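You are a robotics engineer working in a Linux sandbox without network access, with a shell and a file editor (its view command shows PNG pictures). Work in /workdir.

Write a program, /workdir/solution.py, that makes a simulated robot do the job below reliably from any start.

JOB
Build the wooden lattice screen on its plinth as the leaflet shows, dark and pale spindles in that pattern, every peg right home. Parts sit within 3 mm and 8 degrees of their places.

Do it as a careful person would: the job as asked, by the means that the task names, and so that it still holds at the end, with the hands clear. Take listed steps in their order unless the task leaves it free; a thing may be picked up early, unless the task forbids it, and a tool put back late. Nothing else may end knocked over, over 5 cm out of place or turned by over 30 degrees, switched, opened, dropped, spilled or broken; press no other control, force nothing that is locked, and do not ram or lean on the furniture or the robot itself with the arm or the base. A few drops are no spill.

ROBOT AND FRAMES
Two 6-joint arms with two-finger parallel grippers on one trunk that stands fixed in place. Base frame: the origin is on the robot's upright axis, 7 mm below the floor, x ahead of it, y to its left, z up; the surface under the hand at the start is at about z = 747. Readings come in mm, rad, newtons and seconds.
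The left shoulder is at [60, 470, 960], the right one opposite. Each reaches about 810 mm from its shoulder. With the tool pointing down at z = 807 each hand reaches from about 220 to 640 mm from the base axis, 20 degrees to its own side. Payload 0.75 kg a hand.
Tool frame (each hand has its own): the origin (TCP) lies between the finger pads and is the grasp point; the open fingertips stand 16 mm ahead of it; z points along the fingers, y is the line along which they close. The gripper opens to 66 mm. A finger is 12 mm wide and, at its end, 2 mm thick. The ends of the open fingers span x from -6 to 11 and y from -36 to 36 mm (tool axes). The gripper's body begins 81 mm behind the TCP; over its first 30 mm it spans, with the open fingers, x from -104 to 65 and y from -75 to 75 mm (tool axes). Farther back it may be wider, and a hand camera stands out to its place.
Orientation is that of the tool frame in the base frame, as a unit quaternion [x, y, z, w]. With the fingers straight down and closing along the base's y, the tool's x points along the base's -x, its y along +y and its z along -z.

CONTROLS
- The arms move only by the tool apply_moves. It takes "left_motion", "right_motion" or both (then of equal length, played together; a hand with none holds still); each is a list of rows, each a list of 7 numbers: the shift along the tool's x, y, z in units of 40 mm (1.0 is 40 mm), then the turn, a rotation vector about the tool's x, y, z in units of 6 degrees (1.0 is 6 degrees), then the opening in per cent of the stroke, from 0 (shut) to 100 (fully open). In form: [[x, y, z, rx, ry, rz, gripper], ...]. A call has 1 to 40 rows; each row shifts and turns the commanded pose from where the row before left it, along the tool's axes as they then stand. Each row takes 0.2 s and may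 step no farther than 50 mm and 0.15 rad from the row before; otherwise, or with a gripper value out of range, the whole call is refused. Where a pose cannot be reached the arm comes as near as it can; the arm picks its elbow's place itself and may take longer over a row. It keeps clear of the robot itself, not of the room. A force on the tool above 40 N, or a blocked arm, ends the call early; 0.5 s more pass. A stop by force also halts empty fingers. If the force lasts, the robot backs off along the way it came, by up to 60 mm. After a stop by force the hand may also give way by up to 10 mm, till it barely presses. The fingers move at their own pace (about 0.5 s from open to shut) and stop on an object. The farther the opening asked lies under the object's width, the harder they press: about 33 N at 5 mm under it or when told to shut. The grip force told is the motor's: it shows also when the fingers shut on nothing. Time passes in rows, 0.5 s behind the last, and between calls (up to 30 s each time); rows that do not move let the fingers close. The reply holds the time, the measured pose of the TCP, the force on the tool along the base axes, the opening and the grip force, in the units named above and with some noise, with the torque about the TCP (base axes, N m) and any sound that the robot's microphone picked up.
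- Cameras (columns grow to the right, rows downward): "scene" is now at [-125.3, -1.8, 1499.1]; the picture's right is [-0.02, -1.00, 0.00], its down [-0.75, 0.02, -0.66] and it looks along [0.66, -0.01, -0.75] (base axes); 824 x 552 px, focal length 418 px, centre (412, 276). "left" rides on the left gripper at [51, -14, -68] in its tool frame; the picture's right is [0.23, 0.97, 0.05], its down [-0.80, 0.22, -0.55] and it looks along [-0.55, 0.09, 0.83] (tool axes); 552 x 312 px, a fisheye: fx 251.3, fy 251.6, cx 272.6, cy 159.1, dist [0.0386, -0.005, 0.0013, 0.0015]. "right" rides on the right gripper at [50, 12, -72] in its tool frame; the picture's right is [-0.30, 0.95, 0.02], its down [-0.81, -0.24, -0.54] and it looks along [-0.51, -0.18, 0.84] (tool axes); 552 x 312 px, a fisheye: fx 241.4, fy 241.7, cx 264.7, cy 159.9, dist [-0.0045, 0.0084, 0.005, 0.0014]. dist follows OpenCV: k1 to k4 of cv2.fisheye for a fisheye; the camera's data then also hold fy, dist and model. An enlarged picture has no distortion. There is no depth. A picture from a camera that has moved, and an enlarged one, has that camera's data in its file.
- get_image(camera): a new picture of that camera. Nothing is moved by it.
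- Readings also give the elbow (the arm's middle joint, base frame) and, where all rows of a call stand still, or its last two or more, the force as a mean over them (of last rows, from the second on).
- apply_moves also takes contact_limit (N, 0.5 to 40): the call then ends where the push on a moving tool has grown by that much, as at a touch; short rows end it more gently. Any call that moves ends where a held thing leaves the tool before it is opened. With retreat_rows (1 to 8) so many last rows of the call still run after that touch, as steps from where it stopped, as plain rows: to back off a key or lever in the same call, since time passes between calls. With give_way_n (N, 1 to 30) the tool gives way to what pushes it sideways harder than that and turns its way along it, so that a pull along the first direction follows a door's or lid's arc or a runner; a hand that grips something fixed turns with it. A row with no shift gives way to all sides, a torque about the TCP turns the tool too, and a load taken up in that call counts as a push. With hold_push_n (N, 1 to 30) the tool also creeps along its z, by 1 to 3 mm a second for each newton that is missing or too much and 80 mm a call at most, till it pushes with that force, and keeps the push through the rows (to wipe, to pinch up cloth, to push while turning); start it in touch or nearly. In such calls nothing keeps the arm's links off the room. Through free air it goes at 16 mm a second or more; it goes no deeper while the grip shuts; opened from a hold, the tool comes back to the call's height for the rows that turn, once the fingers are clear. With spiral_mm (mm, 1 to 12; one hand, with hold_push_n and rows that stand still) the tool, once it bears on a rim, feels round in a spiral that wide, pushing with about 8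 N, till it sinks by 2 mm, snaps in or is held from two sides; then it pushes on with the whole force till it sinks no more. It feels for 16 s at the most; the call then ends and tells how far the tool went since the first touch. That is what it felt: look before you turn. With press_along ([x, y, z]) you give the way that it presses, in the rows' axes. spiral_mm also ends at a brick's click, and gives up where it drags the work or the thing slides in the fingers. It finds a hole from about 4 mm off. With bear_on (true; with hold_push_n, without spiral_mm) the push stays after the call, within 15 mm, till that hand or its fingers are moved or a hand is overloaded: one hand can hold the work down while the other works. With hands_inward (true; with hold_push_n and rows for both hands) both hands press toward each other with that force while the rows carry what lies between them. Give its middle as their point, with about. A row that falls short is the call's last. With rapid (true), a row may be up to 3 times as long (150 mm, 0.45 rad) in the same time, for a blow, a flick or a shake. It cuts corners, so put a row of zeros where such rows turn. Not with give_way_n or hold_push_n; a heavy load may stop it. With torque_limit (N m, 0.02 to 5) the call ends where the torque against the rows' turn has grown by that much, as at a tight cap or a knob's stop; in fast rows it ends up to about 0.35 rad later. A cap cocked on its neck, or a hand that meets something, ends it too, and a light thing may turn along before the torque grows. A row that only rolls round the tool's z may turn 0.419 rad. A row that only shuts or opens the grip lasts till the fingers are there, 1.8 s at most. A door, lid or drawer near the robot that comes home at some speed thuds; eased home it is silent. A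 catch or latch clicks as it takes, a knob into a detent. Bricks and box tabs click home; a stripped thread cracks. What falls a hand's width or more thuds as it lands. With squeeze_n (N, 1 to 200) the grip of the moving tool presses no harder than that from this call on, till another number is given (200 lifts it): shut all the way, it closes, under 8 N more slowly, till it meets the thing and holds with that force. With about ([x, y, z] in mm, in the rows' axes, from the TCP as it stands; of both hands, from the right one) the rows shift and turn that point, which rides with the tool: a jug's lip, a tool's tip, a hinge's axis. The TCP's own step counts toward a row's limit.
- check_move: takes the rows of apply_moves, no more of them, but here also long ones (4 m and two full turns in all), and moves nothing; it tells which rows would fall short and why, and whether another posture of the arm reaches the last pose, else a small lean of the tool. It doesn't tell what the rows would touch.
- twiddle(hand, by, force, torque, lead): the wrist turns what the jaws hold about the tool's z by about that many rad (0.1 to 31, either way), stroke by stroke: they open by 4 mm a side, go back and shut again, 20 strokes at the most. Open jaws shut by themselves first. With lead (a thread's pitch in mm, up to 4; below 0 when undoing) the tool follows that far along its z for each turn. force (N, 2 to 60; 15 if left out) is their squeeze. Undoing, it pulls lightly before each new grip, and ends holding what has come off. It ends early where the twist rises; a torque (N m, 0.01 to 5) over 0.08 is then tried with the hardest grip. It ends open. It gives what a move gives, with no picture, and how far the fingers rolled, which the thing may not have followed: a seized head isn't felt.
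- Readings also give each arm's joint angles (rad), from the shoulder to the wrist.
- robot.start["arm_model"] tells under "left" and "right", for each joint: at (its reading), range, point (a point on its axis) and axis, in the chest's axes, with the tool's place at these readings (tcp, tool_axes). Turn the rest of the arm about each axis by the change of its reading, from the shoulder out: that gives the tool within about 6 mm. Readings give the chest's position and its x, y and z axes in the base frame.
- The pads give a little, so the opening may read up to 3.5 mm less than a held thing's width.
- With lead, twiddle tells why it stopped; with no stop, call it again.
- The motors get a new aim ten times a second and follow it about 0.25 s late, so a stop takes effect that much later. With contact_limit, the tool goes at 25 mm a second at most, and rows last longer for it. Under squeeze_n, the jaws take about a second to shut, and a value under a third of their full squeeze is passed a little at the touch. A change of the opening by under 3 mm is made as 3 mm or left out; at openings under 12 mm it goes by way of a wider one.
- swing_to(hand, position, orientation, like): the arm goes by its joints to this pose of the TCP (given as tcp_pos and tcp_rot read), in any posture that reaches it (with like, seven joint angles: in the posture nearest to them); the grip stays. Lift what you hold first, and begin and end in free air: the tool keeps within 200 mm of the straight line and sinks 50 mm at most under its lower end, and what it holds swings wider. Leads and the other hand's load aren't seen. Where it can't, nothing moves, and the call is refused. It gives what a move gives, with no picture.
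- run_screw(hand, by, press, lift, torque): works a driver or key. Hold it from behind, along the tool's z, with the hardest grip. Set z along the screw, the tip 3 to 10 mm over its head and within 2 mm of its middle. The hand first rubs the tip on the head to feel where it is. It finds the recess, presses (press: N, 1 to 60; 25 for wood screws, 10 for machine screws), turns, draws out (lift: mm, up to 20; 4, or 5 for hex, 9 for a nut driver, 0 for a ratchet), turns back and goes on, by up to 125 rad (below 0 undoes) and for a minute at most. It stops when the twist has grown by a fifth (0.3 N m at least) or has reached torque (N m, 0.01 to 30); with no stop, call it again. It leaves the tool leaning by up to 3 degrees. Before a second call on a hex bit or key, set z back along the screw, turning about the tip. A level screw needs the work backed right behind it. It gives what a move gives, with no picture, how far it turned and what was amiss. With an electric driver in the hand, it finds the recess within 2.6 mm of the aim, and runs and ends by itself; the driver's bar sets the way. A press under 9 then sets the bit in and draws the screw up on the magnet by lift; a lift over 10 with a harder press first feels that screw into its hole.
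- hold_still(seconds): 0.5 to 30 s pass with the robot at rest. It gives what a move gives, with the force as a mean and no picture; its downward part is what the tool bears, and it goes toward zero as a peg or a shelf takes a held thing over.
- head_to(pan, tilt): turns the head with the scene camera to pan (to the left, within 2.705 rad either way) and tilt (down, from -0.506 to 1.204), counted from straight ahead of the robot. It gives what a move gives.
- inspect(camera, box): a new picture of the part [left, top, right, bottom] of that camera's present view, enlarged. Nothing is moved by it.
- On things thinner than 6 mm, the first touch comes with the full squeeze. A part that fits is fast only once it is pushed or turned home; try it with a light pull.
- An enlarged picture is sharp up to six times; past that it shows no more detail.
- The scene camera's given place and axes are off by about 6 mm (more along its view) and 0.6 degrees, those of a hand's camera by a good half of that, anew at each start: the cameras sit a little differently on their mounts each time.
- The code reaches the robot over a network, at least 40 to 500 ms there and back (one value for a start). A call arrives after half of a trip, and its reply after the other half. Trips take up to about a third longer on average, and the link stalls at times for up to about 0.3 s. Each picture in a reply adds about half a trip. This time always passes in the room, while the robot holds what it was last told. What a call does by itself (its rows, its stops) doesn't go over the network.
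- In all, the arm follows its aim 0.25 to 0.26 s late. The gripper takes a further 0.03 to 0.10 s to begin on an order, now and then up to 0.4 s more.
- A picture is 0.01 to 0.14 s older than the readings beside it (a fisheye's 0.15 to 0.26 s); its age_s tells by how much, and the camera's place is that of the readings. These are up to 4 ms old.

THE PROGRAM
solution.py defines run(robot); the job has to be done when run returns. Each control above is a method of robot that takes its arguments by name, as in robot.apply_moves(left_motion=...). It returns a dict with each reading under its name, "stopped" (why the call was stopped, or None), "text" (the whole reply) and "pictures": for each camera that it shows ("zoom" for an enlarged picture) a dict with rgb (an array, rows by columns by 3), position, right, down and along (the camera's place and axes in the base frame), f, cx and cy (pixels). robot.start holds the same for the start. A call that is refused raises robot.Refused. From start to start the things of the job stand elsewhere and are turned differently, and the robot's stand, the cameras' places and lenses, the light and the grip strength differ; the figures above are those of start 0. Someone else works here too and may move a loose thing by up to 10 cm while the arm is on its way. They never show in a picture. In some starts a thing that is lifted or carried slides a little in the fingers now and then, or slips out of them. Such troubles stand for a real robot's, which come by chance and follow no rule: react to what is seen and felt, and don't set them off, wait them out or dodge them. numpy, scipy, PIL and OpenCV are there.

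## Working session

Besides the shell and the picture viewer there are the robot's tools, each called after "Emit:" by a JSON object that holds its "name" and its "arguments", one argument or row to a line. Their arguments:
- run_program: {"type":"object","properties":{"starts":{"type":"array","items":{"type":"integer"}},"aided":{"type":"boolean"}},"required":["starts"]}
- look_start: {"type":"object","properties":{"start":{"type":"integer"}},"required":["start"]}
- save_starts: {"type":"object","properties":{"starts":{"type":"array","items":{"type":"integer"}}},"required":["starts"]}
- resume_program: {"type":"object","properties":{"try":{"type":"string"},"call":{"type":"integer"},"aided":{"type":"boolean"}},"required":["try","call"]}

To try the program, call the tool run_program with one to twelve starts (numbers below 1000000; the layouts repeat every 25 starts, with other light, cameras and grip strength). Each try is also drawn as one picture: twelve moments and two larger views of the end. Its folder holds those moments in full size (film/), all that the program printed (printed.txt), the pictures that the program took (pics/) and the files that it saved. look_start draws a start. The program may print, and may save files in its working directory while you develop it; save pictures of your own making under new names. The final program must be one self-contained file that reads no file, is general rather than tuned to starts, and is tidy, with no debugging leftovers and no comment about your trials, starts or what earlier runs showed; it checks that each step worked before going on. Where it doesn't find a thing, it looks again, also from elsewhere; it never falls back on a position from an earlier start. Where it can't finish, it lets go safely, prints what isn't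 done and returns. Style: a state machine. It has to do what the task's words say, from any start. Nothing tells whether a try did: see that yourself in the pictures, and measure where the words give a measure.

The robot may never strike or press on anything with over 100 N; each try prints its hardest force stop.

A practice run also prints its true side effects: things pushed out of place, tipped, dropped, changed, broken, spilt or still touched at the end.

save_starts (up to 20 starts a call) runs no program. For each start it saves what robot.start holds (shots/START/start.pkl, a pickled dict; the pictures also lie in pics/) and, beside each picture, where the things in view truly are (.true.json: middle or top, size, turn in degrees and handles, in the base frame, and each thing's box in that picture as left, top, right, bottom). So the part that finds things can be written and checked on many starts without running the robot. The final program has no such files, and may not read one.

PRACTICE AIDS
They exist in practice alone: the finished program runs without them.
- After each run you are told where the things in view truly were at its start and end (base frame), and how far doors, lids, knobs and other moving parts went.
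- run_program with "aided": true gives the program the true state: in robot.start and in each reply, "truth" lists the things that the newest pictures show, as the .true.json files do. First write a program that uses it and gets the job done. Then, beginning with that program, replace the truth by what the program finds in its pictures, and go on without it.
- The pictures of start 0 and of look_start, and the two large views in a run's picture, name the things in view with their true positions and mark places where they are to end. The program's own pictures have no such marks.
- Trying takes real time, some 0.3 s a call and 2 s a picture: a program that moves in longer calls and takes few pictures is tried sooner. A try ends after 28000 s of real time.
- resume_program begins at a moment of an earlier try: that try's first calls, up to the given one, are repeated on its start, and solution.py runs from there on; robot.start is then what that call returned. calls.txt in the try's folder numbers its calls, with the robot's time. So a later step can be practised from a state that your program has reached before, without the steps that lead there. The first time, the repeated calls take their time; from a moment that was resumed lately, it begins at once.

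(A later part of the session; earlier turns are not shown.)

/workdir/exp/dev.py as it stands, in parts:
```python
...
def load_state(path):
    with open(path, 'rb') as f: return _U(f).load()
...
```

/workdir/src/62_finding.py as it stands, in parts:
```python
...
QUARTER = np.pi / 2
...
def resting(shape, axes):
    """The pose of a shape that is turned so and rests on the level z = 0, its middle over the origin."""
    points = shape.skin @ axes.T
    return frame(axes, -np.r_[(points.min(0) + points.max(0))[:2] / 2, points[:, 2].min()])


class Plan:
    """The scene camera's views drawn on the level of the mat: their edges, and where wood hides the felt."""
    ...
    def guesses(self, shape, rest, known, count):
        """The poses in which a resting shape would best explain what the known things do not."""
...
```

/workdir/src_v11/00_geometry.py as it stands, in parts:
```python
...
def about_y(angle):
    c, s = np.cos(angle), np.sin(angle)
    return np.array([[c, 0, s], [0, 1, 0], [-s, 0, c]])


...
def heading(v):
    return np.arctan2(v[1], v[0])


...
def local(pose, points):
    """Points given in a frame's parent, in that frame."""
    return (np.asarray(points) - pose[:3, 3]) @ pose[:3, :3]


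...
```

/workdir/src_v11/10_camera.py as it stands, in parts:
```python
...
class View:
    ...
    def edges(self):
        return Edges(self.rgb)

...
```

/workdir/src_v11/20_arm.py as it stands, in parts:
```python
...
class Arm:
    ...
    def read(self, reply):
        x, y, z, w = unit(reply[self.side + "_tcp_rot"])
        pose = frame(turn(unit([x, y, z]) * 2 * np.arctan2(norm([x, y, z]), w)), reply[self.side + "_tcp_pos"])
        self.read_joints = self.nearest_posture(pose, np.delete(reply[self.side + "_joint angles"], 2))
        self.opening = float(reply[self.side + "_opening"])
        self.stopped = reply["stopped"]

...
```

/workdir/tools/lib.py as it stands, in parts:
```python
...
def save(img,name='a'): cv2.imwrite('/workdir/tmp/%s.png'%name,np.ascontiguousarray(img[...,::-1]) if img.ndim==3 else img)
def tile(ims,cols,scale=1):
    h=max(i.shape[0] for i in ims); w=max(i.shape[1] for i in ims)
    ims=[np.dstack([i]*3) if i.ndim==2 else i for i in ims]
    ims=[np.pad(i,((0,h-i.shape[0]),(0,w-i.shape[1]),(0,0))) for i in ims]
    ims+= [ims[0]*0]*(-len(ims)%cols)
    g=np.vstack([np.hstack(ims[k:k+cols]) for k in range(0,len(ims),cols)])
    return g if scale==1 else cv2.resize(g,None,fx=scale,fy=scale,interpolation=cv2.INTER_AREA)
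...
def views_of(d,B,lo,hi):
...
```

```bash
cd /workdir; for s in 8 9 10 11 12 13 18 19; do echo == $s; awk '/EXP tipped/{on=1} on' runs/041_start$s/out.txt | grep -E "EXP tipped|EXP dropped|  check|SETBACK|JOB|SEARCH|REDIRECT|AGAIN|missing" | cut -c1-170 | grep -v -E "JOB 1[789] " | head -32; done
```

```text
== 8
[730 946s] EXP tipped A [-1.64 -8.68  4.04  0.81 23.76  1.37]
[735 950s]   check [(105, 0.72), (124, 0.77)] [-0.31  0.15  0.01  0.17  0.14  0.22]
[738 952s] JOB 16 stile right cost 2.7 ((0, 0, 142), -50, 90, 0.0, 0) from [ 488.42 -298.77  850.25] to [549.68 -80.1  856.26]  [0.15 0.17 2.17 1.45 0.53 1.2 ] [ 0.89  0.
[794 1016s] EXP tipped A [ -3.2    6.66   3.75  -7.19 -20.23   1.89]
[799 1021s]   check [(106, 0.72), (15, 0.51)] [ 0.01 -0.3   0.1   0.06 -0.13  0.12]
[832 1058s]   check [(112, 0.92), (171, 0.92)] [ 0.13 -0.1   0.02 -0.21 -0.08  0.11]
[875 1107s]   check [(99, 0.78), (143, 0.82)] [ 0.25  0.04  0.49  0.12 -0.01 -0.16]
[924 1165s]   check [(315, 0.65), (419, 0.76)] [0.3  0.15 0.65 0.28 0.14 0.54]
== 9
[805 1097s] EXP tipped B [-4.95 -1.36  2.   -1.51 20.03  0.79]
[810 1102s]   check [(104, 0.67), (85, 0.71)] [-0.3   0.82 -0.09 -0.57  0.21 -0.2 ]
[813 1106s] JOB 16 stile right cost 0.5 ((0, 0, 142), -24, 180, 0.0, 0) from [ 334.32 -426.06  853.59] to [ 491.65 -268.92  859.88]  [0.12 0.16 1.94 0.05 1.46 0.1 ] [0.27
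[874 1177s] EXP tipped B [  0.99   8.45   2.42  -5.02 -21.92  -0.06]
[879 1182s]   check [(87, 0.79), (112, 0.72)] [-0.16 -1.34 -0.14 -0.12 -1.17 -0.15]
[912 1225s]   check [(133, 0.83), (145, 0.86)] [1.47 0.04 0.62 0.35 0.18 0.23]
[956 1277s]   check [(95, 0.76), (138, 0.72)] [ 0.66 -0.11  0.77  0.6  -0.09  0.31]
[1000 1338s]   check [(207, 0.64), (402, 0.76)] [ 1.15 -0.46  0.3   0.94 -0.44  0.5 ]
== 10
[751 1252s] EXP tipped A [ -1.99 -10.22   3.37  -5.47  22.04   0.59]
[756 1257s]   check [(99, 0.71), (120, 0.76)] [-0.58  1.37  0.08 -0.42  1.22  0.13]
[759 1261s] JOB 16 stile right cost 2.3 ((0, 0, 142), -65, 180, 0.0, 0) from [ 526.58 -305.86  844.21] to [549.99 -61.03 850.4 ]  [-0.06  0.6   1.67  1.25  1.27  0.93] [0
[781 1294s] EXP dropped
[781 1294s] SETBACK lift the stile has slipped out of the fingers
[809 1333s] missing {'stile': 1}
[809 1333s] SEARCH 0 stile
[850 1411s] missing {'stile': 1}
[850 1411s] SEARCH 1 stile
[892 1503s] missing {'stile': 1}
[892 1503s] SEARCH 2 stile
[929 1570s] missing {'stile': 1}
[929 1570s] SEARCH 3 stile
[970 1661s] missing {'stile': 1}
[970 1661s] SEARCH 4 stile
[1012 1752s] missing {'stile': 1}
[1012 1752s] SEARCH 5 stile
[1056 1860s] missing {'stile': 1}
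[1056 1860s] SEARCH 6 stile
== 11
[850 1148s] EXP tipped B [-1.07 -7.38  2.89 -8.78 23.73  0.16]
[855 1152s]   check [(87, 0.78), (103, 0.86)] [-1.74  3.9  -0.58 -1.62  4.47 -0.48]
[855 1152s] SETBACK check the stile does not sit right
[884 1196s] missing {}
[884 1196s] JOB 15 stile left cost 1.3 ((0, 0, 142), -36, 180, 0.0, 0) from [537.55 144.83 852.32] to [536.68 144.72 852.62]  [0.42 0.58 1.35 0.65 0.92 1.87] [0.42 0.58 1
[941 1258s]   check [(79, 0.76), (110, 0.88)] [ 0.28 -0.01 -0.07  0.32  0.17 -0.04]
[945 1266s] JOB 16 stile right cost 3.6 ((0, 0, 142), -50, 90, 0.0, 0) from [ 535.02 -329.29  846.31] to [585.39 -96.71 852.62]  [ 0.6   0.75  1.18 -0.8   1.59 -1.06] [ 0
[969 1292s] EXP dropped
[969 1292s] SETBACK lift the stile has slipped out of the fingers
[997 1321s] missing {}
[997 1321s] JOB 16 stile right cost 8.1 ((0, 0, 105), -65, 0, 0.0, 0) from [ 404.05 -213.48  757.96] to [ 534.72 -329.19  846.49] VIA [ 0.8   0.81  1.39 -0.29  1.3   2.57
[1036 1377s]   check [(113, 0.84), (62, 0.85)] [0.68 0.32 0.17 0.58 0.01 0.19]
[1036 1377s] JOB 16 stile right cost 3.0 ((0, 0, 142), -50, 90, 0.0, 0) from [ 535.9  -329.2   846.42] to [585.56 -96.78 852.62]  [0.03 0.31 1.98 1.31 0.65 1.25] [ 0.75  
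[1091 1449s] EXP tipped C [ -5.02   4.13   1.84   0.18 -19.98   0.23]
[1096 1453s]   check [(89, 0.71), (85, 0.71)] [ 0.31 -0.98  0.54  0.47 -0.41  0.57]
[1151 1528s]   check [(113, 0.72), (146, 0.85)] [ 0.1   0.14  0.5  -0.25  0.02  0.46]
[1187 1566s]   check [(249, 0.64), (401, 0.8)] [0.51 0.81 0.66 1.18 0.97 1.  ]
[1231 1623s]   check [(239, 0.59), (401, 0.8)] [0.33 0.38 0.71 0.24 0.32 0.96]
== 12
[783 1226s] EXP tipped A [-5.79 -0.11  2.34  1.19 19.1   1.23]
[788 1232s]   check [(91, 0.71), (86, 0.71)] [-0.38  0.7  -0.43 -0.28  0.36 -0.37]
[793 1245s] JOB 16 stile right cost 0.3 ((0, 0, 142), -12, 0, 0.0, 0) from [ 328.73 -508.5   857.04] to [ 433.66 -311.85  862.8 ]  [ 0.01 -0.08  2.18 -0.2   1.16 -0.92] [
[843 1316s] EXP tipped A [ -1.41   7.79   2.32 -10.51 -23.11  -0.46]
[848 1321s]   check [(87, 0.78), (104, 0.69)] [-2.83 -3.39 -0.63 -2.95 -3.64 -0.61]
[848 1321s] SETBACK check the stile does not sit right
[875 1358s] missing {}
[875 1358s] JOB 16 stile right cost 0.3 ((0, 0, 142), -12, 0, 0.0, 0) from [ 431.62 -315.57  862.31] to [ 431.25 -315.46  862.8 ]  [ 0.48  0.33  1.61 -0.15  1.36 -0.75] [
[896 1384s]   check [(103, 0.66), (108, 0.72)] [ 0.22 -0.    0.02  0.14 -0.09  0.01]
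[929 1434s]   check [(132, 0.84), (141, 0.83)] [1.01 0.08 0.55 0.45 0.22 0.43]
[975 1494s]   check [(96, 0.78), (143, 0.77)] [0.4  0.24 0.34 0.52 0.2  0.58]
[1018 1553s]   check [(252, 0.65), (400, 0.74)] [ 0.1   0.1   0.22  0.85 -0.13  0.59]
== 13
[654 779s] EXP tipped B [-2.43 -7.84  3.13 -8.08 24.38  0.43]
[659 783s]   check [(104, 0.74), (125, 0.78)] [-1.24  3.25 -0.34 -1.29  3.73 -0.32]
[659 783s] SETBACK check the stile does not sit right
[686 816s] missing {}
[686 816s] JOB 15 stile left cost 1.2 ((0, 0, 142), -36, 180, 0.0, 0) from [477.87 126.9  862.74] to [477.24 126.78 862.91]  [0.5  0.44 1.54 0.67 0.88 1.83] [0.5  0.44 1.
[747 880s]   check [(101, 0.81), (125, 0.81)] [-0.   -0.01 -0.09 -0.1   0.36 -0.1 ]
[751 888s] JOB 16 stile right cost 0.9 ((0, 0, 142), -50, 180, 0.0, 0) from [ 383.06 -378.41  856.9 ] to [ 513.16 -129.7   862.91]  [ 0.69  0.35  1.86 -0.68  1.54 -0.73] 
[811 957s] EXP tipped B [ -2.39   8.3    4.59   0.4  -26.3    1.55]
[816 962s]   check [(80, 0.75), (123, 0.75)] [-0.06 -0.34  0.13 -0.13 -0.13  0.09]
[836 982s] SETBACK carry the rail has slipped out of the fingers
[864 1013s] missing {}
[907 1061s]   check [(120, 0.82), (147, 0.86)] [-0.07  0.4   0.23  0.15  0.4   0.73]
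[952 1119s]   check [(179, 0.6), (415, 0.81)] [-0.05 -0.1   1.15  0.49  0.09  0.75]
== 18
[686 1058s] EXP tipped A [-1.6  -6.79  3.65 -9.4  23.74  1.12]
[691 1064s]   check [(84, 0.67), (126, 0.79)] [-1.82  4.45  0.34 -2.05  4.75  0.3 ]
[691 1064s] SETBACK check the stile does not sit right
[717 1098s] missing {}
[717 1098s] JOB 15 stile left cost 0.2 ((0, 0, 142), -12, 0, 0.0, 0) from [381.97 219.09 861.47] to [382.15 218.94 860.81]  [ 0.72  0.37  1.54 -0.11  1.41 -0.54] [ 0.72  
[739 1126s]   check [(87, 0.65), (112, 0.75)] [ 0.22  0.31  0.37 -0.08  0.51  0.28]
[742 1129s] JOB 16 stile right cost 1.3 ((0, 0, 142), -36, 180, 0.0, 0) from [ 309.15 -233.18  854.43] to [453.76 -27.4  860.81]  [ 0.97  0.4   1.64 -0.34  1.63 -0.53] [0
[765 1162s] EXP dropped
[765 1162s] SETBACK lift the stile has slipped out of the fingers
[792 1195s] missing {}
[792 1195s] JOB 16 stile right cost 8.7 ((0, 0, 142), 70, 180, 0.0, 0) from [ 222.95 -100.71  761.87] to [ 309.1  -232.91  854.28] VIA [1.15 0.88 1.2  0.01 1.41 0.02] [ 1
[827 1253s] AGAIN 1
[843 1272s] AGAIN 2
[858 1289s] AGAIN 3
[879 1312s] AGAIN 4
[896 1332s] AGAIN 5
[913 1352s] AGAIN 6
[913 1352s] SETBACK try_again the stile does not go home
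[931 1367s] missing {}
[934 1383s] REDIRECT [ 309.62 -232.33  854.28] 1.1159310175245916
[955 1417s]   check [(60, 0.8), (92, 0.88)] [ 0.21  0.26 -0.46  0.9  -0.09 -0.17]
[955 1417s] JOB 16 stile right cost 1.7 ((0, 0, 142), -36, 180, 0.0, 0) from [ 310.66 -232.58  853.33] to [453.75 -27.34 860.81]  [0.54 0.4  1.65 0.36 1.62 0.56] [0.64 0.
[1019 1511s] EXP tipped C [ -7.13  10.65   4.     2.52 -23.97   0.7 ]
[1024 1516s]   check [(102, 0.73), (124, 0.72)] [-0.33 -1.6   0.47 -0.62 -1.36  0.34]
[1070 1581s]   check [(120, 0.9), (139, 0.83)] [ 0.32  0.03  0.53  0.21 -0.03  0.72]
[1103 1625s]   check [(260, 0.67), (353, 0.78)] [-0.79 -1.03 -0.09 -0.14 -1.01  0.1 ]
[1143 1677s]   check [(264, 0.68), (411, 0.8)] [ 0.01  0.4   0.77 -0.29  0.26  1.03]
== 19
[792 916s] EXP tipped B [ 1.09 -0.54  4.9   4.48 30.84  2.33]
[797 920s]   check [(98, 0.41), (116, 0.3)] [ 1.66  1.39  1.43  0.52 -3.34  0.89]
[797 920s] SETBACK check the stile is not where it was let go
[829 978s] missing {}
[829 978s] JOB 15 stile left cost 1.2 ((0, 0, 142), -36, 180, 0.0, 0) from [415.71  33.   862.6 ] to [413.88  18.17 858.13]  [0.64 0.5  1.53 0.91 0.87 1.59] [0.73 0.56 1.
[887 1041s]   check [(98, 0.75), (121, 0.8)] [-0.35 -0.12 -0.03 -0.23  0.12  0.02]
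[891 1050s] JOB 16 stile right cost 0.6 ((0, 0, 142), -24, 180, 0.0, 0) from [ 286.2  -424.43  851.6 ] to [ 387.7  -234.74  858.13]  [ 0.47 -0.07  2.24 -0.29  1.3  -0.63]
[913 1073s] EXP dropped
[913 1073s] SETBACK lift the stile has slipped out of the fingers
[940 1095s] missing {}
[940 1095s] JOB 16 stile right cost 5.9 ((0, 0, 142), -50, 270, 0.0, 0) from [ 284.52 -279.5   760.17] to [ 289.03 -448.87  851.79] VIA [ 1.06  0.69  1.75 -0.38  1.33  2.
[982 1151s]   check [(125, 0.69), (103, 0.77)] [-0.31 -0.11 -0.29 -0.4  -0.46 -0.21]
[982 1151s] JOB 16 stile right cost 0.5 ((0, 0, 142), -12, 0, 0.0, 0) from [ 287.89 -449.18  851.36] to [ 387.79 -234.86  858.13]  [ 0.08 -0.13  2.25  0.01  1.23  0.03] [
[1039 1206s] EXP tipped C [ -2.12   9.8    3.16  -5.19 -22.29   0.49]
[1044 1210s]   check [(98, 0.69), (111, 0.76)] [-0.56 -1.42  0.39 -0.95 -1.15  0.2 ]
[1078 1247s]   check [(99, 0.83), (156, 0.91)] [-0.06  1.69 -0.12  0.13  1.63  0.05]
[1126 1293s]   check [(98, 0.67), (142, 0.87)] [-0.09 -0.16  0.27  0.07 -0.18  0.5 ]
[1145 1310s] REDIRECT [246.5  -76.5  774.15] 0.23096766774416702
[1159 1330s]   check [(242, 0.56), (331, 0.79)] [ 0.36 -0.63  0.52 -0.04 -0.62  0.21]
[1197 1365s]   check [(201, 0.54), (407, 0.79)] [-0.01  0.05  0.58  0.42  0.04  0.66]
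```

```bash
cd /workdir && cat tools/i2.py; python3 tools/i2.py 041 10 783 1056 526 -388 769 150; sed -n 96,280p src/62_finding.py
```

```text
exec(open('/workdir/tools/lib.py').read())
import sys
run,st,lo,hi=sys.argv[1],sys.argv[2],int(sys.argv[3]),int(sys.argv[4]); p=np.array(list(map(float,sys.argv[5:8]))); r=float(sys.argv[8])
b,n=load_state('/workdir/runs/%s/st/%s.pkl'%(run,st)); B=b.bench
vs=[v for v in views_of(run,B,lo,hi) if v.inside(v.project(p))]
ims=[]
for v in vs[:8]:
    im=gamma(crop(v,p,r,380),.75).copy(); cv2.putText(im,str(v.n),(3,14),0,.5,(255,255,0)); ims.append(im)
save(tile(ims,4))
class Plan:
    """The scene camera's views drawn on the level of the mat: their edges, and where wood hides the felt."""

    UNTOLD = 0.5

    def __init__(self, mat, views):
        self.chart = Chart(mat.pose, -mat.HALF - 100, mat.HALF + [-20, 100], 3.0)
        self.views, self.eye = views, local(mat.pose, views[0].eye)
        fine = Chart(mat.pose, self.chart.low, mat.HALF + [-17, 103], 1.5)
        drawn = [fine.draw(view, blur(view.rgb, 1)) for view in views]
        count, (rows, columns) = sum(seen for _, seen in drawn), self.chart.shape
        rgb = sum(np.float32(rgb) * seen[..., None] for rgb, seen in drawn) / np.maximum(count, 1)[..., None]
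        seen = cv2.erode(np.uint8(count > 0), np.ones((9, 9)))[::2, ::2]
        edges = [blur(cv2.dilate(clear * seen, np.ones((3, 3))), 0.7) for clear in Edges(rgb).clear]
        self.edges = np.float32(edges)[:, :rows, :columns] / 255
        logs, seen = log_colour(cv2.pyrDown(rgb))[:rows, :columns], seen[:rows, :columns]
        felt = felt_colour(logs[seen > 0])
        cells = np.argwhere(cv2.erode(np.uint8(like_felt(logs, felt)), np.ones((3, 3))))
        on_mat = cv2.fillConvexPoly(np.zeros(self.chart.shape), cv2.convexHull(np.int32(cells[:, ::-1])), 1)
        wood = np.clip((logs - felt) @ [5, -5, 0] - 0.6, 0, 1)
        self.wood = np.float32(np.where(seen * on_mat > 0, wood, self.UNTOLD))

    def cells(self, points, eye):
        """How many cells from the origin an eye sees points on the level."""
        return (eye[:2] + (points[..., :2] - eye[:2]) * eye[2] / (eye[2] - points[..., 2:])) / self.chart.cell

    def silhouette(self, size, origin, eye, shape, pose):
        image = np.zeros(size, np.float32)
        corners = self.cells(carry(pose, shape.boxes[:, None, :3] + shape.boxes[:, None, 3:] * CORNERS), eye)
        for box in np.int32(16 * (origin + corners))[..., ::-1]:
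            cv2.fillConvexPoly(image, cv2.convexHull(box), 1, shift=4)
        return image

    def guesses(self, shape, rest, known, count):
        """The poses in which a resting shape would best explain what the known things do not."""
        best, yaws = np.full(self.chart.shape, -1, np.float32), np.zeros(self.chart.shape)
        explained = np.zeros(self.chart.shape, np.float32)
        for thing in known:
            explained += self.silhouette(self.chart.shape, -self.chart.low / self.chart.cell, self.eye, thing.shape,
                                         inverse(self.chart.pose) @ thing.pose)
        wood = np.pad(np.where(explained > 0, 0.3, self.wood), 63, constant_values=self.UNTOLD)
        edges = np.pad(self.edges * (explained == 0), ((0, 0), (63, 63), (63, 63)))
        for band in np.array_split(np.arange(self.chart.shape[1]), 4):
            eye = self.eye - [-100, self.chart.low[1] + band.mean() * self.chart.cell, 0]
            for yaw in np.radians(np.arange(0, 180, 3)):
                pose = frame(about_z(yaw)) @ rest
                inner = self.silhouette((127, 127), 63, eye, shape, pose)
                rim = cv2.dilate(inner, np.ones((5, 5))) - inner
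                template = inner / inner.sum() - 0.6 * rim / rim.sum()
                score = 0.4 * cv2.matchTemplate(wood[:, band[0]:band[-1] + 127], template, cv2.TM_CCORR)
                points, tangents = shape.outline(local(pose, eye))
                cells = self.cells(carry(pose, points), eye)
                ways = self.cells(carry(pose, points + tangents), eye) - cells
                bins = np.round(-heading(ways.T) * BINS / np.pi).astype(int) % BINS
                weights = np.float32((np.bincount(bins)[bins] + 10) ** -0.5)
                cells = np.round(cells + [63, 63 + band[0]]).astype(int)
                for k, (i, j), weight in zip(bins, cells, weights / weights.sum()):
                    score += weight * edges[k, i:i + len(score), j:j + len(band)]
                yaws[:, band] = np.where(score > best[:, band], yaw, yaws[:, band])
                best[:, band] = np.maximum(score, best[:, band])
        self.best = best  # DEV
        return [frame(self.chart.pose[:3, :3] @ about_z(yaws[tuple(cell)]), self.chart.points(cell))
                for cell in peaks(best, count, 5)]


def overlaps(thing, others):
    return len(others) > 0 and (gaps(thing.skin, solids_of(others)).min(0) < 1).mean() > 0.25


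def best_fit(fits):
    return max(fits, key=lambda fit: fit.quality)


def best_first(finds, known):
    """Yields things in the order of their quality, but for those that lie where another one does."""
    known = list(known)
    for _, thing in sorted(finds, key=lambda find: -find[0]):
        thing.quality = _  # DEV
        if not overlaps(thing, known):
            known.append(thing)
            yield thing


def propped(thing, solids):
    """The move that raises the ends of a long thing from the mat till it rests on some solids."""
    ends, lifts, shares = carry(thing.pose, ends_of(thing.shape)), np.arange(0, 64, 2.0), np.linspace(0, 1, 30)
    keel = np.linspace(*ends, 30) * [1, 1, 0] + thing.skin[:, 2].min() * UP
    inside = gaps((keel[:, None] + lifts[:, None] * UP).reshape(-1, 3), solids).min(0, initial=1) < 0
    needed = (inside.reshape(30, -1) * lifts).max(1)
    first, last = min((pair for pair in itertools.product(lifts, repeat=2)
                       if (pair[0] + (pair[1] - pair[0]) * shares >= needed).all()), key=sum)
    tilt = np.cross(ends[1] - ends[0], UP) * (last - first) / norm(ends[1] - ends[0]) ** 2
    return frame(turn(tilt), thing.middle + (first + last) / 2 * UP) @ frame(position=-thing.middle)


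def fit_lying(kind, shape, about, rests, spread, plan, views, solids):
    """Fits a long thing, resting in one of some ways in a frame, first to the plan's views and then to all.

    Returns a list that holds its quality and the thing, if it is there.
    """
    fit = best_fit(Fit(shape, about @ rest, spread, plan.views, solids, about) for rest in rests)
    if kind in ("bar", "rail") and fit.quality > 0.45:
        starts = (fit.pose @ frame(position=(x * shape.scale, 0, 0)) for x in (-52, 0, 52))
        fit = best_fit(Fit(shape, start, np.minimum(spread, 1), plan.views, solids, about) for start in starts)
    QS.append((kind, fit.quality, fit.share, fit.pose[:3, 3]))  # DEV
    if fit.quality < SURE[kind] - 0.12 or fit.share < 0.45:
        return []
    closer = np.r_[2, 2, np.maximum(spread[2:5], (3, 2, 0.7)), 0.4, spread[6:]]
    again = Fit(shape, fit.pose, closer, views, solids, about)
    QS.append((kind + "2", again.quality, again.share, again.pose[:3, 3] - fit.pose[:3, 3]))  # DEV
    quality = max(fit.quality - 0.01 * spread[3], again.quality)
    return [(quality, Thing(kind, shape, again.pose))] if quality > SURE[kind] else []


def find_lying(kind, shape, plan, views, known):
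    """Yields the long things of a kind that lie on any face: first those on the level, then those propped up."""
    level, solids, guesses = about_y(QUARTER * (kind == "stile")), solids_of(known), []
    for faces in FACES[kind]:
        rests = [resting(shape, about_z(QUARTER * yaw) @ about_x(QUARTER * roll) @ level) for roll, yaw in faces]
        guesses += [(guess, rests) for guess in plan.guesses(shape, rests[0], known, 14)]
    known = list(known)
    for spread in ((7, 3, 1, 0, 0, 1.5, 0.03 * (kind == "plinth")), (7, 4, 3, 6, 1.5, 1.5)):
        finds = []
        for about, rests in guesses:
            if spread[3]:
                about = propped(Thing(kind, shape, about @ rests[0]), solids) @ about
            if not overlaps(Thing(kind, shape, about @ rests[0]), known):
                finds += fit_lying(kind, shape, about, rests, spread, plan, views, solids)
        for thing in best_first(finds, known):
            known.append(thing)
            yield thing


def grooved(shape, pose, views, solids):
    """How clearly the views show a groove down a stile's face and a notch in its top, on the side of its x."""
    across = (-8.5, -3, -1, 1, 3, 8.5)
    side = shape.scale * np.array([[(12.2, y, z) for y in across] for z in np.linspace(30, 155, 16)])
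    top = shape.scale * np.array([[(x, y, 160.2) for y in across] for x in np.linspace(6.5, 10.5, 6)])
    solids, total = np.vstack([solids, box_planes(pose, shape.boxes[-1:], 0.3)]), 0.0
    for view, (face, normal) in itertools.product(views, ((side, pose[:3, 0]), (top, pose[:3, 2]))):
        points = carry(pose, face).reshape(-1, 3)
        pixels = np.float32(view.project(points)).reshape(-1, 6, 2)
        seen = view.inside(pixels) & ~hidden(points, view.eye, np.vstack([view.solids, solids])).reshape(-1, 6)
        rows = seen[:, ::5].any(1) & (seen[:, 1:5].sum(1) > 1)
        if unit(view.eye - points.mean(0)) @ normal > 0.15 and rows.sum() > 2:
            tones = cv2.remap(view.edges.tones, pixels, None, cv2.INTER_LINEAR)
            contrasts = norm(tones[:, 1:5, None] - tones[:, None, ::5])
            steps = np.where(seen[:, None, ::5], contrasts, 1).min(2) * seen[:, 1:5]
            total += rows.mean() * (min(np.median(steps.max(1)[rows]), 0.7) - 0.35)
    return total


def groove_turn(stile, views, solids, trust=0.0):
    """The quarter turns by which a stile's pose has its groove on the wrong side, as a frame."""
    turns = [frame(about_z(QUARTER * k)) for k in range(4)]
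    scores = [grooved(stile.shape, stile.pose @ turns[k], views, solids) + trust * (k == 0) for k in range(4)]
    return turns[np.argmax(scores)]


def on_level(view, pixels, z):
    """The points at about a height that some pixels show."""
    rays = view.rays(pixels)
    return view.eye + rays * (z - view.eye[2]) / np.minimum(rays[..., 2:], -0.2)


def poll(mat, views, images, heights, known=()):
    """The mean of images, one for each view, at the points over the mat. Returns it by height, and its chart.

    A view has no say where the robot or a known thing is in its way.
    """
    chart = Chart(mat.pose, -mat.HALF - [30, 60], mat.HALF + [-60, 60], 3.0)
    votes, voters = np.zeros((2, len(heights), *chart.shape), np.float32)
    for view, image in zip(views, images):
        coarse = np.stack(np.meshgrid(*(np.arange(4, n, 8) for n in view.size)), -1)
        free = ~hidden(view.eye + 300 * view.rays(coarse.reshape(-1, 2)), view.eye, view.solids)
        free &= ~hidden(on_level(view, coarse.reshape(-1, 2), mat.z + heights.mean()), view.eye, solids_of(known))
        free = cv2.resize(np.float32(free.reshape(coarse.shape[:2])), tuple(map(int, view.size)))
        image = cv2.merge([np.float32(image) * free, free])
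        for k, height in enumerate(heights):
            drawn = chart.draw(view, image, height)[0]
            votes[k] += drawn[..., 0]
            voters[k] += drawn[..., 1]
    return (votes + 0.15) / (voters + 0.6), chart

Traceback (most recent call last):
  File "/workdir/tools/i2.py", line 4, in <module>
    b,n=load_state('/workdir/runs/%s/st/%s.pkl'%(run,st)); B=b.bench
        ~~~~~~~~~~^^^^^^^^^^^^^^^^^^^^^^^^^^^^^^^^^^^^^^^
  File "/workdir/exp/dev.py", line 50, in load_state
    with open(path, 'rb') as f: return _U(f).load()
         ~~~~^^^^^^^^^^^^
FileNotFoundError: [Errno 2] No such file or directory: '/workdir/runs/041/st/10.pkl'
```

```bash
cd /workdir && ls runs/041_start10/st | sort -n | tail -12 | tr '\n' ' '; python3 tools/i2.py 041_start10 809 783 850 526 -388 769 150; cat tools/i3.py; cat tools/lib.py; sed -n 1,30p src/62_finding.py
```

```text
695.pkl 713.pkl 717.pkl 759.pkl 781.pkl 809.pkl 850.pkl 892.pkl 929.pkl 970.pkl 1012.pkl 1056.pkl exec(open('/workdir/tools/lib.py').read())
import sys
run,st,lo,hi,kind=sys.argv[1],sys.argv[2],int(sys.argv[3]),int(sys.argv[4]),sys.argv[5]
b,n=load_state('/workdir/runs/%s/st/%s.pkl'%(run,st)); B=b.bench
vs=views_of(run,B,lo,hi); heads=[v for v in vs if v.owner is B.head]; hands=[B.register(v) for v in vs if v.owner is not B.head]
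k=[i for i in range(len(heads)-7) if heads[i+7].n-heads[i].n==7][0]; mosaic=heads[k:k+8]; print([v.n for v in mosaic],[v.n for v in hands])
plan=Plan(B.mat,mosaic); QS.clear(); t=time.time()
for th in find_lying(kind,B.shapes[kind],plan,mosaic+hands,B.loose+B.built): print(th.quality,th.middle,th.pose[:3,:3].T.ravel())
print(time.time()-t)
for q in QS:
    if q[1]>0.45: print(q)
# exec this: gives all of src + dev in the caller's globals
import glob
for _f in sorted(glob.glob('/workdir/%s/*.py'%__import__('os').environ.get('SRC','src')))+['/workdir/exp/dev.py']:
    exec(compile(open(_f).read(),_f,'exec'),globals())
def save(img,name='a'): cv2.imwrite('/workdir/tmp/%s.png'%name,np.ascontiguousarray(img[...,::-1]) if img.ndim==3 else img)
def tile(ims,cols,scale=1):
    h=max(i.shape[0] for i in ims); w=max(i.shape[1] for i in ims)
    ims=[np.dstack([i]*3) if i.ndim==2 else i for i in ims]
    ims=[np.pad(i,((0,h-i.shape[0]),(0,w-i.shape[1]),(0,0))) for i in ims]
    ims+= [ims[0]*0]*(-len(ims)%cols)
    g=np.vstack([np.hstack(ims[k:k+cols]) for k in range(0,len(ims),cols)])
    return g if scale==1 else cv2.resize(g,None,fx=scale,fy=scale,interpolation=cv2.INTER_AREA)
def gamma(im,g=0.6): return (255*(im/255.)**g).astype(np.uint8)
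def rectify(v,origin,ex,ey,xr,yr,res,grid=10,g=0.7):
    xs=np.arange(xr[0],xr[1],res); ys=np.arange(yr[0],yr[1],res)
    P=origin+xs[None,:,None]*ex+ys[:,None,None]*ey
    im=gamma(cv2.remap(v.rgb,v.project(P).astype(np.float32),None,cv2.INTER_CUBIC),g).copy()
    o=im.copy()
    for x in np.arange(np.ceil(xr[0]/grid)*grid,xr[1],grid):
        c=int(round((x-xr[0])/res)); cv2.line(o,(c,0),(c,len(ys)),(0,255,255) if x else (255,0,0),1)
    for y in np.arange(np.ceil(yr[0]/grid)*grid,yr[1],grid):
        c=int(round((y-yr[0])/res)); cv2.line(o,(0,c),(len(xs),c),(0,255,255) if y else (255,0,0),1)
    im=cv2.addWeighted(im,.7,o,.3,0)
    st=grid*(1 if grid/res>=28 else 2)
    for x in np.arange(np.ceil(xr[0]/st)*st,xr[1],st): cv2.putText(im,'%d'%x,(int((x-xr[0])/res)+1,10),0,.35,(255,255,0))
    for y in np.arange(np.ceil(yr[0]/st)*st,yr[1],st): cv2.putText(im,'%d'%y,(0,int((y-yr[0])/res)-1),0,.35,(255,255,0))
    return im
def records(d):
    out=[]
    with open('/workdir/runs/%s/rec.pkl'%d,'rb') as f:
        while True:
            try: out.append(pickle.load(f))
            except EOFError: return out
def tcp_of(r,side):
    x,y,z,w=unit(r[side+'_tcp_rot']); return frame(turn(unit([x,y,z])*2*np.arctan2(norm([x,y,z]),w)),r[side+'_tcp_pos'])
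def truth_of(d,last=True):
    th={}
    for r in records(d):
        if isinstance(r[3],dict):
            for t in r[3].get('truth',[]) or []: th[(t['name'],tuple(t['centre']))]=t
    return list(th.values())
def crop(v,p,r,size=200,im=None):
    c=v.project(p); k=size/(2*r*v.f/norm(p-v.eye)); M=np.array([[k,0,size/2-k*c[0]],[0,k,size/2-k*c[1]]])
    return cv2.warpAffine(v.rgb if im is None else im,M,(size,size),flags=cv2.INTER_CUBIC)
@functools.lru_cache(maxsize=None)
def _pics(d):
    fs=sorted(glob.glob('/workdir/runs/%s/pics/*_zoom.png'%d),key=lambda f:int(os.path.basename(f).split('_')[0]))
    ns=[r[0] for r in records(d) if r[1]=='inspect' and isinstance(r[3],dict)]
    return dict(zip(ns,fs[len(fs)-len(ns):]))
def pic(d,n): return np.ascontiguousarray(cv2.imread(_pics(d)[n])[...,::-1])
def views_of(d,B,lo,hi):
    out=[]
    for n,name,kw,r in records(d):
        if isinstance(r,dict) and 'left_tcp_pos' in r and n<=hi:
            for a in B.arms: a.read(r)
        if name=='inspect' and lo<=n<=hi:
            p=dict(r['pictures']['zoom']); p['rgb']=pic(d,n); o={'scene':B.head,'left':B.arms[0],'right':B.arms[1]}[kw['camera']]; v=View(p,o); v.n=n; out.append(v)
    return out
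# ---------------------------------------------------------------- finding the parts

QUARTER = np.pi / 2
FACES = {"plinth": [[(0, 0)]], "rack": [[(0, 0), (0, 2)]], "bar": [[(0, 0), (1, 0)]], "rail": [[(0, 0), (1, 0)]],
         "crest": [[(0, 0)], [(1, 0)], [(1, 2)]], "stile": [list(itertools.product(range(4), (0, 2)))]}
SURE = {"plinth": 0.62, "rack": 0.54, "bar": 0.66, "rail": 0.7, "crest": 0.54, "stile": 0.56, "spindle": 0.55}
# The rolls from which parts still tip back upright.
TIPPING = {"bar": 0.66, "rail": 0.7, "crest": 0.58}
# A stile may be turned in from either side, by the whole turn or else by a share of it.
TURN_SHARES = (-1.0, 1.0, -0.68, 0.68)
CORNERS = np.array(list(itertools.product((-1, 1), repeat=3)))


class Thing:
    """A thing, where it was last seen. A gripper that works at it keeps a margin more from its neighbours."""

    pegged, margin = False, 0.0

    def __init__(self, kind, shape, pose, tone=None):
        self.kind, self.shape, self.pose, self.tone = kind, shape, pose, tone

    def __str__(self):
        return f"{self.tone} {self.kind}" if self.tone else self.kind

    @property
    def skin(self):
        return carry(self.pose, self.shape.skin)

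    @property
    def size(self):
```

View /workdir/tmp/a.png

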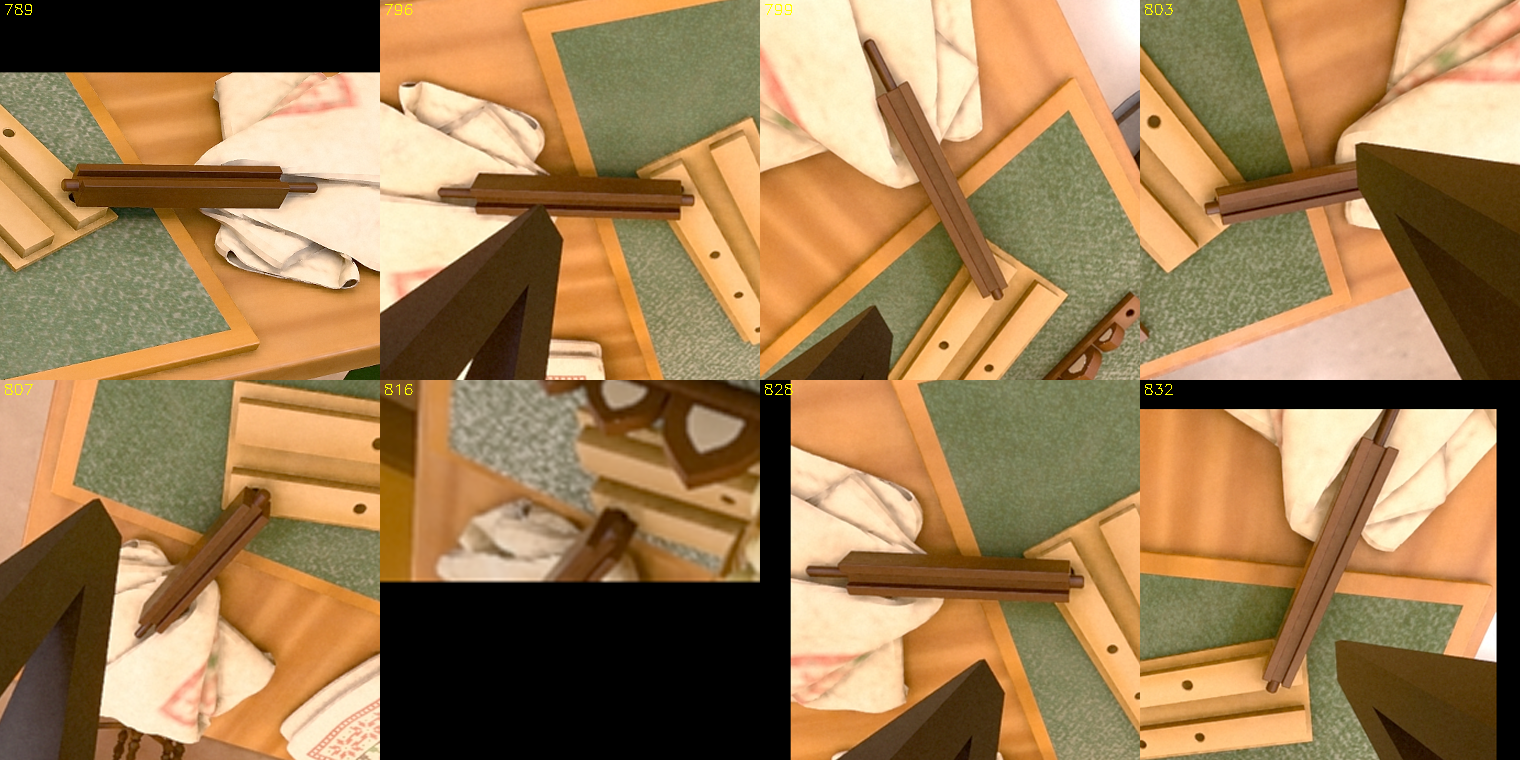

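```bash
cd /workdir && python3 tools/i3.py 041_start10 809 783 809 stile; cat > tmp/x.py <<'E'
exec(open('/workdir/tools/lib.py').read())
run='041_start10'
b,n=load_state('/workdir/runs/%s/st/809.pkl'%run); B=b.bench
print(B.mat.HALF, local(B.mat.pose,np.array([526,-388,769.])), B.mat.z)
vs=views_of(run,B,783,809); heads=[v for v in vs if v.owner is B.head]
mosaic=heads[:8]
plan=Plan(B.mat,mosaic); shape=B.shapes['stile']
rest=resting(shape,about_y(QUARTER))
g=plan.guesses(shape,rest,B.loose+B.built,14)
for p in g: print(p[:3,3],np.degrees(heading(p[:3,0])))
save(tile([np.uint8(np.clip(plan.best,0,1)*255),np.uint8(plan.wood*255),np.uint8(np.clip(plan.edges.max(0),0,1)*255)],1,2))
E
python3 tmp/x.py
```

```text
[783, 784, 785, 786, 787, 788, 789, 790] [796, 799, 803, 807]
8.093414068222046
('stile', np.float64(0.5220297202371253), np.float64(0.8445945945945946), array([736.8 ,  43.72, 754.56]))
('stile', np.float64(0.4591024857461673), np.float64(0.8590604026845637), array([ 753.  , -107.39,  755.32]))
('stile', np.float64(0.5280362058495618), np.float64(0.9658119658119658), array([733.81,  92.62, 754.5 ]))
('stile', np.float64(0.4687649351783081), np.float64(0.9130434782608695), array([739.46,   2.21, 754.68]))
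('stile', np.float64(0.47753785096576656), np.float64(0.8632478632478633), array([743.3 ,   2.62, 754.34]))
('stile', np.float64(0.5014868582166342), np.float64(0.8205128205128205), array([747.48, 106.  , 754.85]))
('stile', np.float64(0.5168877766433351), np.float64(0.7948717948717948), array([736.47,  42.41, 754.97]))
('stile', np.float64(0.5490248259444099), np.float64(0.738562091503268), array([ 756.86, -107.33,  753.01]))
('stile', np.float64(0.5305422965826663), np.float64(0.9646017699115044), array([738.25,  93.01, 750.52]))
('stile', np.float64(0.4623234178727962), np.float64(0.9072847682119205), array([689.5 , 287.74, 745.68]))
('stile', np.float64(0.48630267318977777), np.float64(0.8695652173913043), array([738.89,  -3.68, 754.72]))
('stile', np.float64(0.5142504574832044), np.float64(0.907563025210084), array([756.9 , 132.85, 749.93]))
('stile', np.float64(0.4798973335832646), np.float64(0.8782608695652174), array([745.94,   3.06, 752.13]))
('stile', np.float64(0.5181980702380384), np.float64(0.7933884297520661), array([750.16, 106.3 , 752.43]))
('stile', np.float64(0.5472949289792776), np.float64(0.6530612244897959), array([365.45, 456.06, 755.19]))
('stile2', np.float64(0.49851419313289563), np.float64(0.6482758620689655), array([ 1.1 ,  2.01, -4.12]))
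('stile', np.float64(0.48940218659277424), np.float64(1.0), array([434.35, 473.8 , 755.2 ]))
('stile', np.float64(0.5410523237930549), np.float64(0.6040268456375839), array([509.5 , 493.27, 754.97]))
('stile2', np.float64(0.49997603884220837), np.float64(0.6040268456375839), array([ 2.02,  1.95, -3.26]))
[270 430] [-159.48 -434.38   25.33] 743.6745728161676
[760.06 -26.18 743.67] 104.55642604827881
[738.98 -28.55 743.67] 98.55642604827881
[749.39  26.84 743.67] 95.55642604827881
[302.44 447.   743.67] 23.55642604827881
[732.43 211.51 743.67] 110.55642604827882
[778.04 -83.5  743.67] 113.55642604827881
[ 368.99 -310.6   743.67] 104.55642604827881
[710.71 199.67 743.67] 125.55642604827882
[498.5  491.71 743.67] 17.55642604827881
[750.98  92.34 743.67] 89.55642604827881
[726.85 185.26 743.67] 107.55642604827881
[452.04 479.64 743.67] 14.55642604827881
[521.73 497.74 743.67] 14.55642604827881
[428.81 473.61 743.67] 14.55642604827881
```

View /workdir/tmp/a.png

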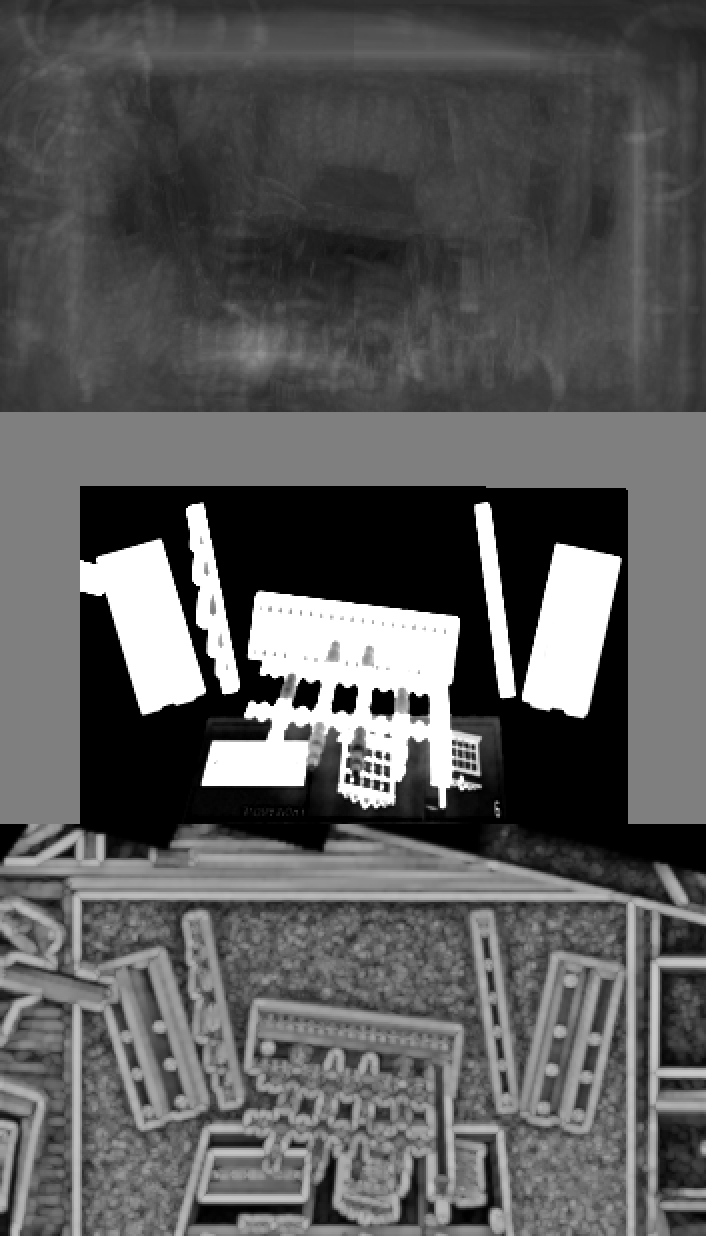

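```bash
cd /workdir && cat tools/sub.py; sed -n 30,51p src/62_finding.py; grep -n "^class Fit" -A45 src/50_fitting.py | cut -d- -f2-; grep -n "^class Doubt" -A14 src/50_fitting.py | cut -d- -f2-; grep -n "^class Chart" -A28 src/30_mat.py | cut -d- -f2-; grep -n "default_rng" src/*.py; grep -n "def ends_of" -A8 src/*.py | cut -d- -f3-
```

```text
import glob
def path(k): return glob.glob('/workdir/src/%s*'%k)[0]
def sub(k, old, new):
    s=open(path(k)).read(); assert s.count(old)==1,(k,old,s.count(old)); open(path(k),'w').write(s.replace(old,new))
def between(k, start, end, new):
    s=open(path(k)).read(); i=s.index(start); j=s.index(end,i) if end else len(s); open(path(k),'w').write(s[:i]+new+s[j:])
    def size(self):
        return norm(np.ptp(self.shape.skin, axis=0))

    @property
    def middle(self):
        return carry(self.pose, (self.shape.skin.min(0) + self.shape.skin.max(0)) / 2)

    @property
    def roll(self):
        """How far a bar, the rail or the crest is rolled onto its side."""
        return np.arcsin(min(abs(self.pose[2, 1]), 1)) if self.kind in TIPPING else 0.0

    @property
    def toppled(self):
        return self.roll > 0.85

    @property
    def lead_ins(self):
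        """The poses by way of which it may be brought here or taken away."""
        return [shifted(self.pose, 42 * UP)]


141:class Fit:
    """The pose in which a shape's outline lies best on the edges in some views, and the share of it in sight."""

    def __init__(self, shape, start, spread, views, solids=np.zeros((0, 6, 4)), about=None):
        doubt = Doubt(start if about is None else about, spread)
        subjects = [(view, shape, lambda x: doubt(x) @ start, solids) for view in views
                    if view.inside(view.project(carry(start, shape.skin))).mean() > 0.1]
        x, self.sights = refine(subjects, search(subjects, np.zeros(doubt.size)))
        self.pose = doubt(x) @ start
        self.growth = norm(self.pose[:3, 0])
        self.pose[:3, :3] /= self.growth
        self.quality = quality_of(self.sights)
        self.share = max((sight.share for sight in self.sights), default=0.0)


class Group:
    """Several things as one shape, in the base frame."""

    def __init__(self, things):
        self.things = things
        self.skin = np.vstack([thing.skin for thing in things])

    def outline(self, eye):
        rows = []
        for thing in self.things:
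            points, tangents = thing.shape.outline(local(thing.pose, eye))
            points, tangents = carry(thing.pose, points), tangents @ thing.pose[:3, :3].T
            others = solids_of([other for other in self.things if other is not thing], -0.2)
            rows.append(np.c_[points, tangents][~hidden(points, eye, others)])
        return np.hsplit(np.vstack(rows), 2)


class Gauging:
    """A part by a hand and the things that are to take it, as the scene camera and that hand's camera show them.

    shift is how the seat has moved, and error leads from where the arm reckons a pose to where it is.
    pose is the part's, in the arm's reckoning.
    """

    def __init__(self, scene, close, seat, others, mouth, part, doubt, error):
        shift, drift = Doubt(mouth, (2, 2, 0, 0, 0, 0.7)), Doubt(mouth, (1.5, 1.5, 1.5, 0.2, 0.2, 0.2))
        group, behind, before = Group(seat), solids_of(seat + others, -0.2), solids_of([part] + others, 1.5)
        error = frame(position=(error @ mouth - mouth)[:3, 3])
        subjects = [(scene, group, lambda x: shift(x[:3]), before),
                    (close, group, lambda x: inverse(drift(x[3:9]) @ error) @ shift(x[:3]), before),
                    (scene, part.shape, lambda x: drift(x[3:9]) @ error @ doubt(x[9:]) @ part.pose, behind),
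81:class Doubt:
    """The ways in which a pose may be off: shifts, turns (degrees) and growth, in and about a frame."""

    def __init__(self, about, spread):
        self.about, self.back, self.spread = about, inverse(about), spread
        spread = np.r_[spread, 0][:7] * np.array([1, 1, 1, *[np.pi / 180] * 3, 1])
        self.basis = np.diag(spread)[:, spread > 0]
        self.size = self.basis.shape[1]

    def __call__(self, x):
        step = self.basis @ x
        return self.about @ frame(turn(step[3:6]) * (1 + step[6]), step[:3]) @ self.back


def sights_of(subjects, x):
23:class Chart:
    """A level grid of cells: rows run along a frame's x, columns along its y."""

    def __init__(self, pose, low, high, cell):
        self.pose, self.low, self.cell = pose, np.array(low, float), cell
        self.shape = tuple(int(v) for v in (np.array(high) - low) / cell)

    def points(self, cells, height=0.0):
        flat = self.low + np.asarray(cells) * self.cell
        return carry(self.pose, np.concatenate([flat, np.full_like(flat[..., :1], height)], -1))

    def cells(self, points):
        return (local(self.pose, points)[..., :2] - self.low) / self.cell

    def draw(self, view, image, height=0.0):
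        """A view's image as it falls on the grid at a height, and where it does."""
        coarse = np.meshgrid(*(np.arange(-4, n + 4, 4) + 1.5 for n in self.shape), indexing="ij")
        pixels = np.clip(view.project(self.points(np.stack(coarse, -1), height)), -2000, 3000).astype(np.float32)
        pixels = cv2.resize(pixels, None, fx=4, fy=4)[4:4 + self.shape[0], 4:4 + self.shape[1]]
        return cv2.remap(image, pixels, None, cv2.INTER_LINEAR), view.inside(pixels)


def in_fullest_box(points, cells, half):
    """Which points lie in the rectangle of a given half size that holds the most of some cells."""
    boxes, edges = [], np.arange(-400, 700, 2)
    for axes in (about_z(angle)[:2, :2] for angle in np.radians(np.arange(-36, 37, 2))):
        counts = np.histogram2d(*(cells @ axes).T, edges)[0]
        counts = cv2.blur(counts, tuple(int(n) for n in half[::-1]), borderType=cv2.BORDER_CONSTANT)
        middle = edges[list(np.unravel_index(counts.argmax(), counts.shape))]
src/50_fitting.py:103:    sights, dice = sights_of(subjects, x), np.random.default_rng(0)
src/62_finding.py:374:    dice = np.random.default_rng(0)
src/40_shapes.py:170:def ends_of(shape):
    """The two ends of a shape's longest axis."""
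    low, high = shape.skin.min(0), shape.skin.max(0)
    return (low + high) / 2 + np.outer([-0.5, 0.5], (high - low) * (high - low == (high - low).max()))


def make_shapes(scale):
    """The shapes of the kit. Long parts lie along their x, with the origin in the middle of the underside."""
    shapes = {kind: Shape(scale) for kind in ("plinth", "spindle", "bar", "stile", "rail", "crest", "rack")}
```

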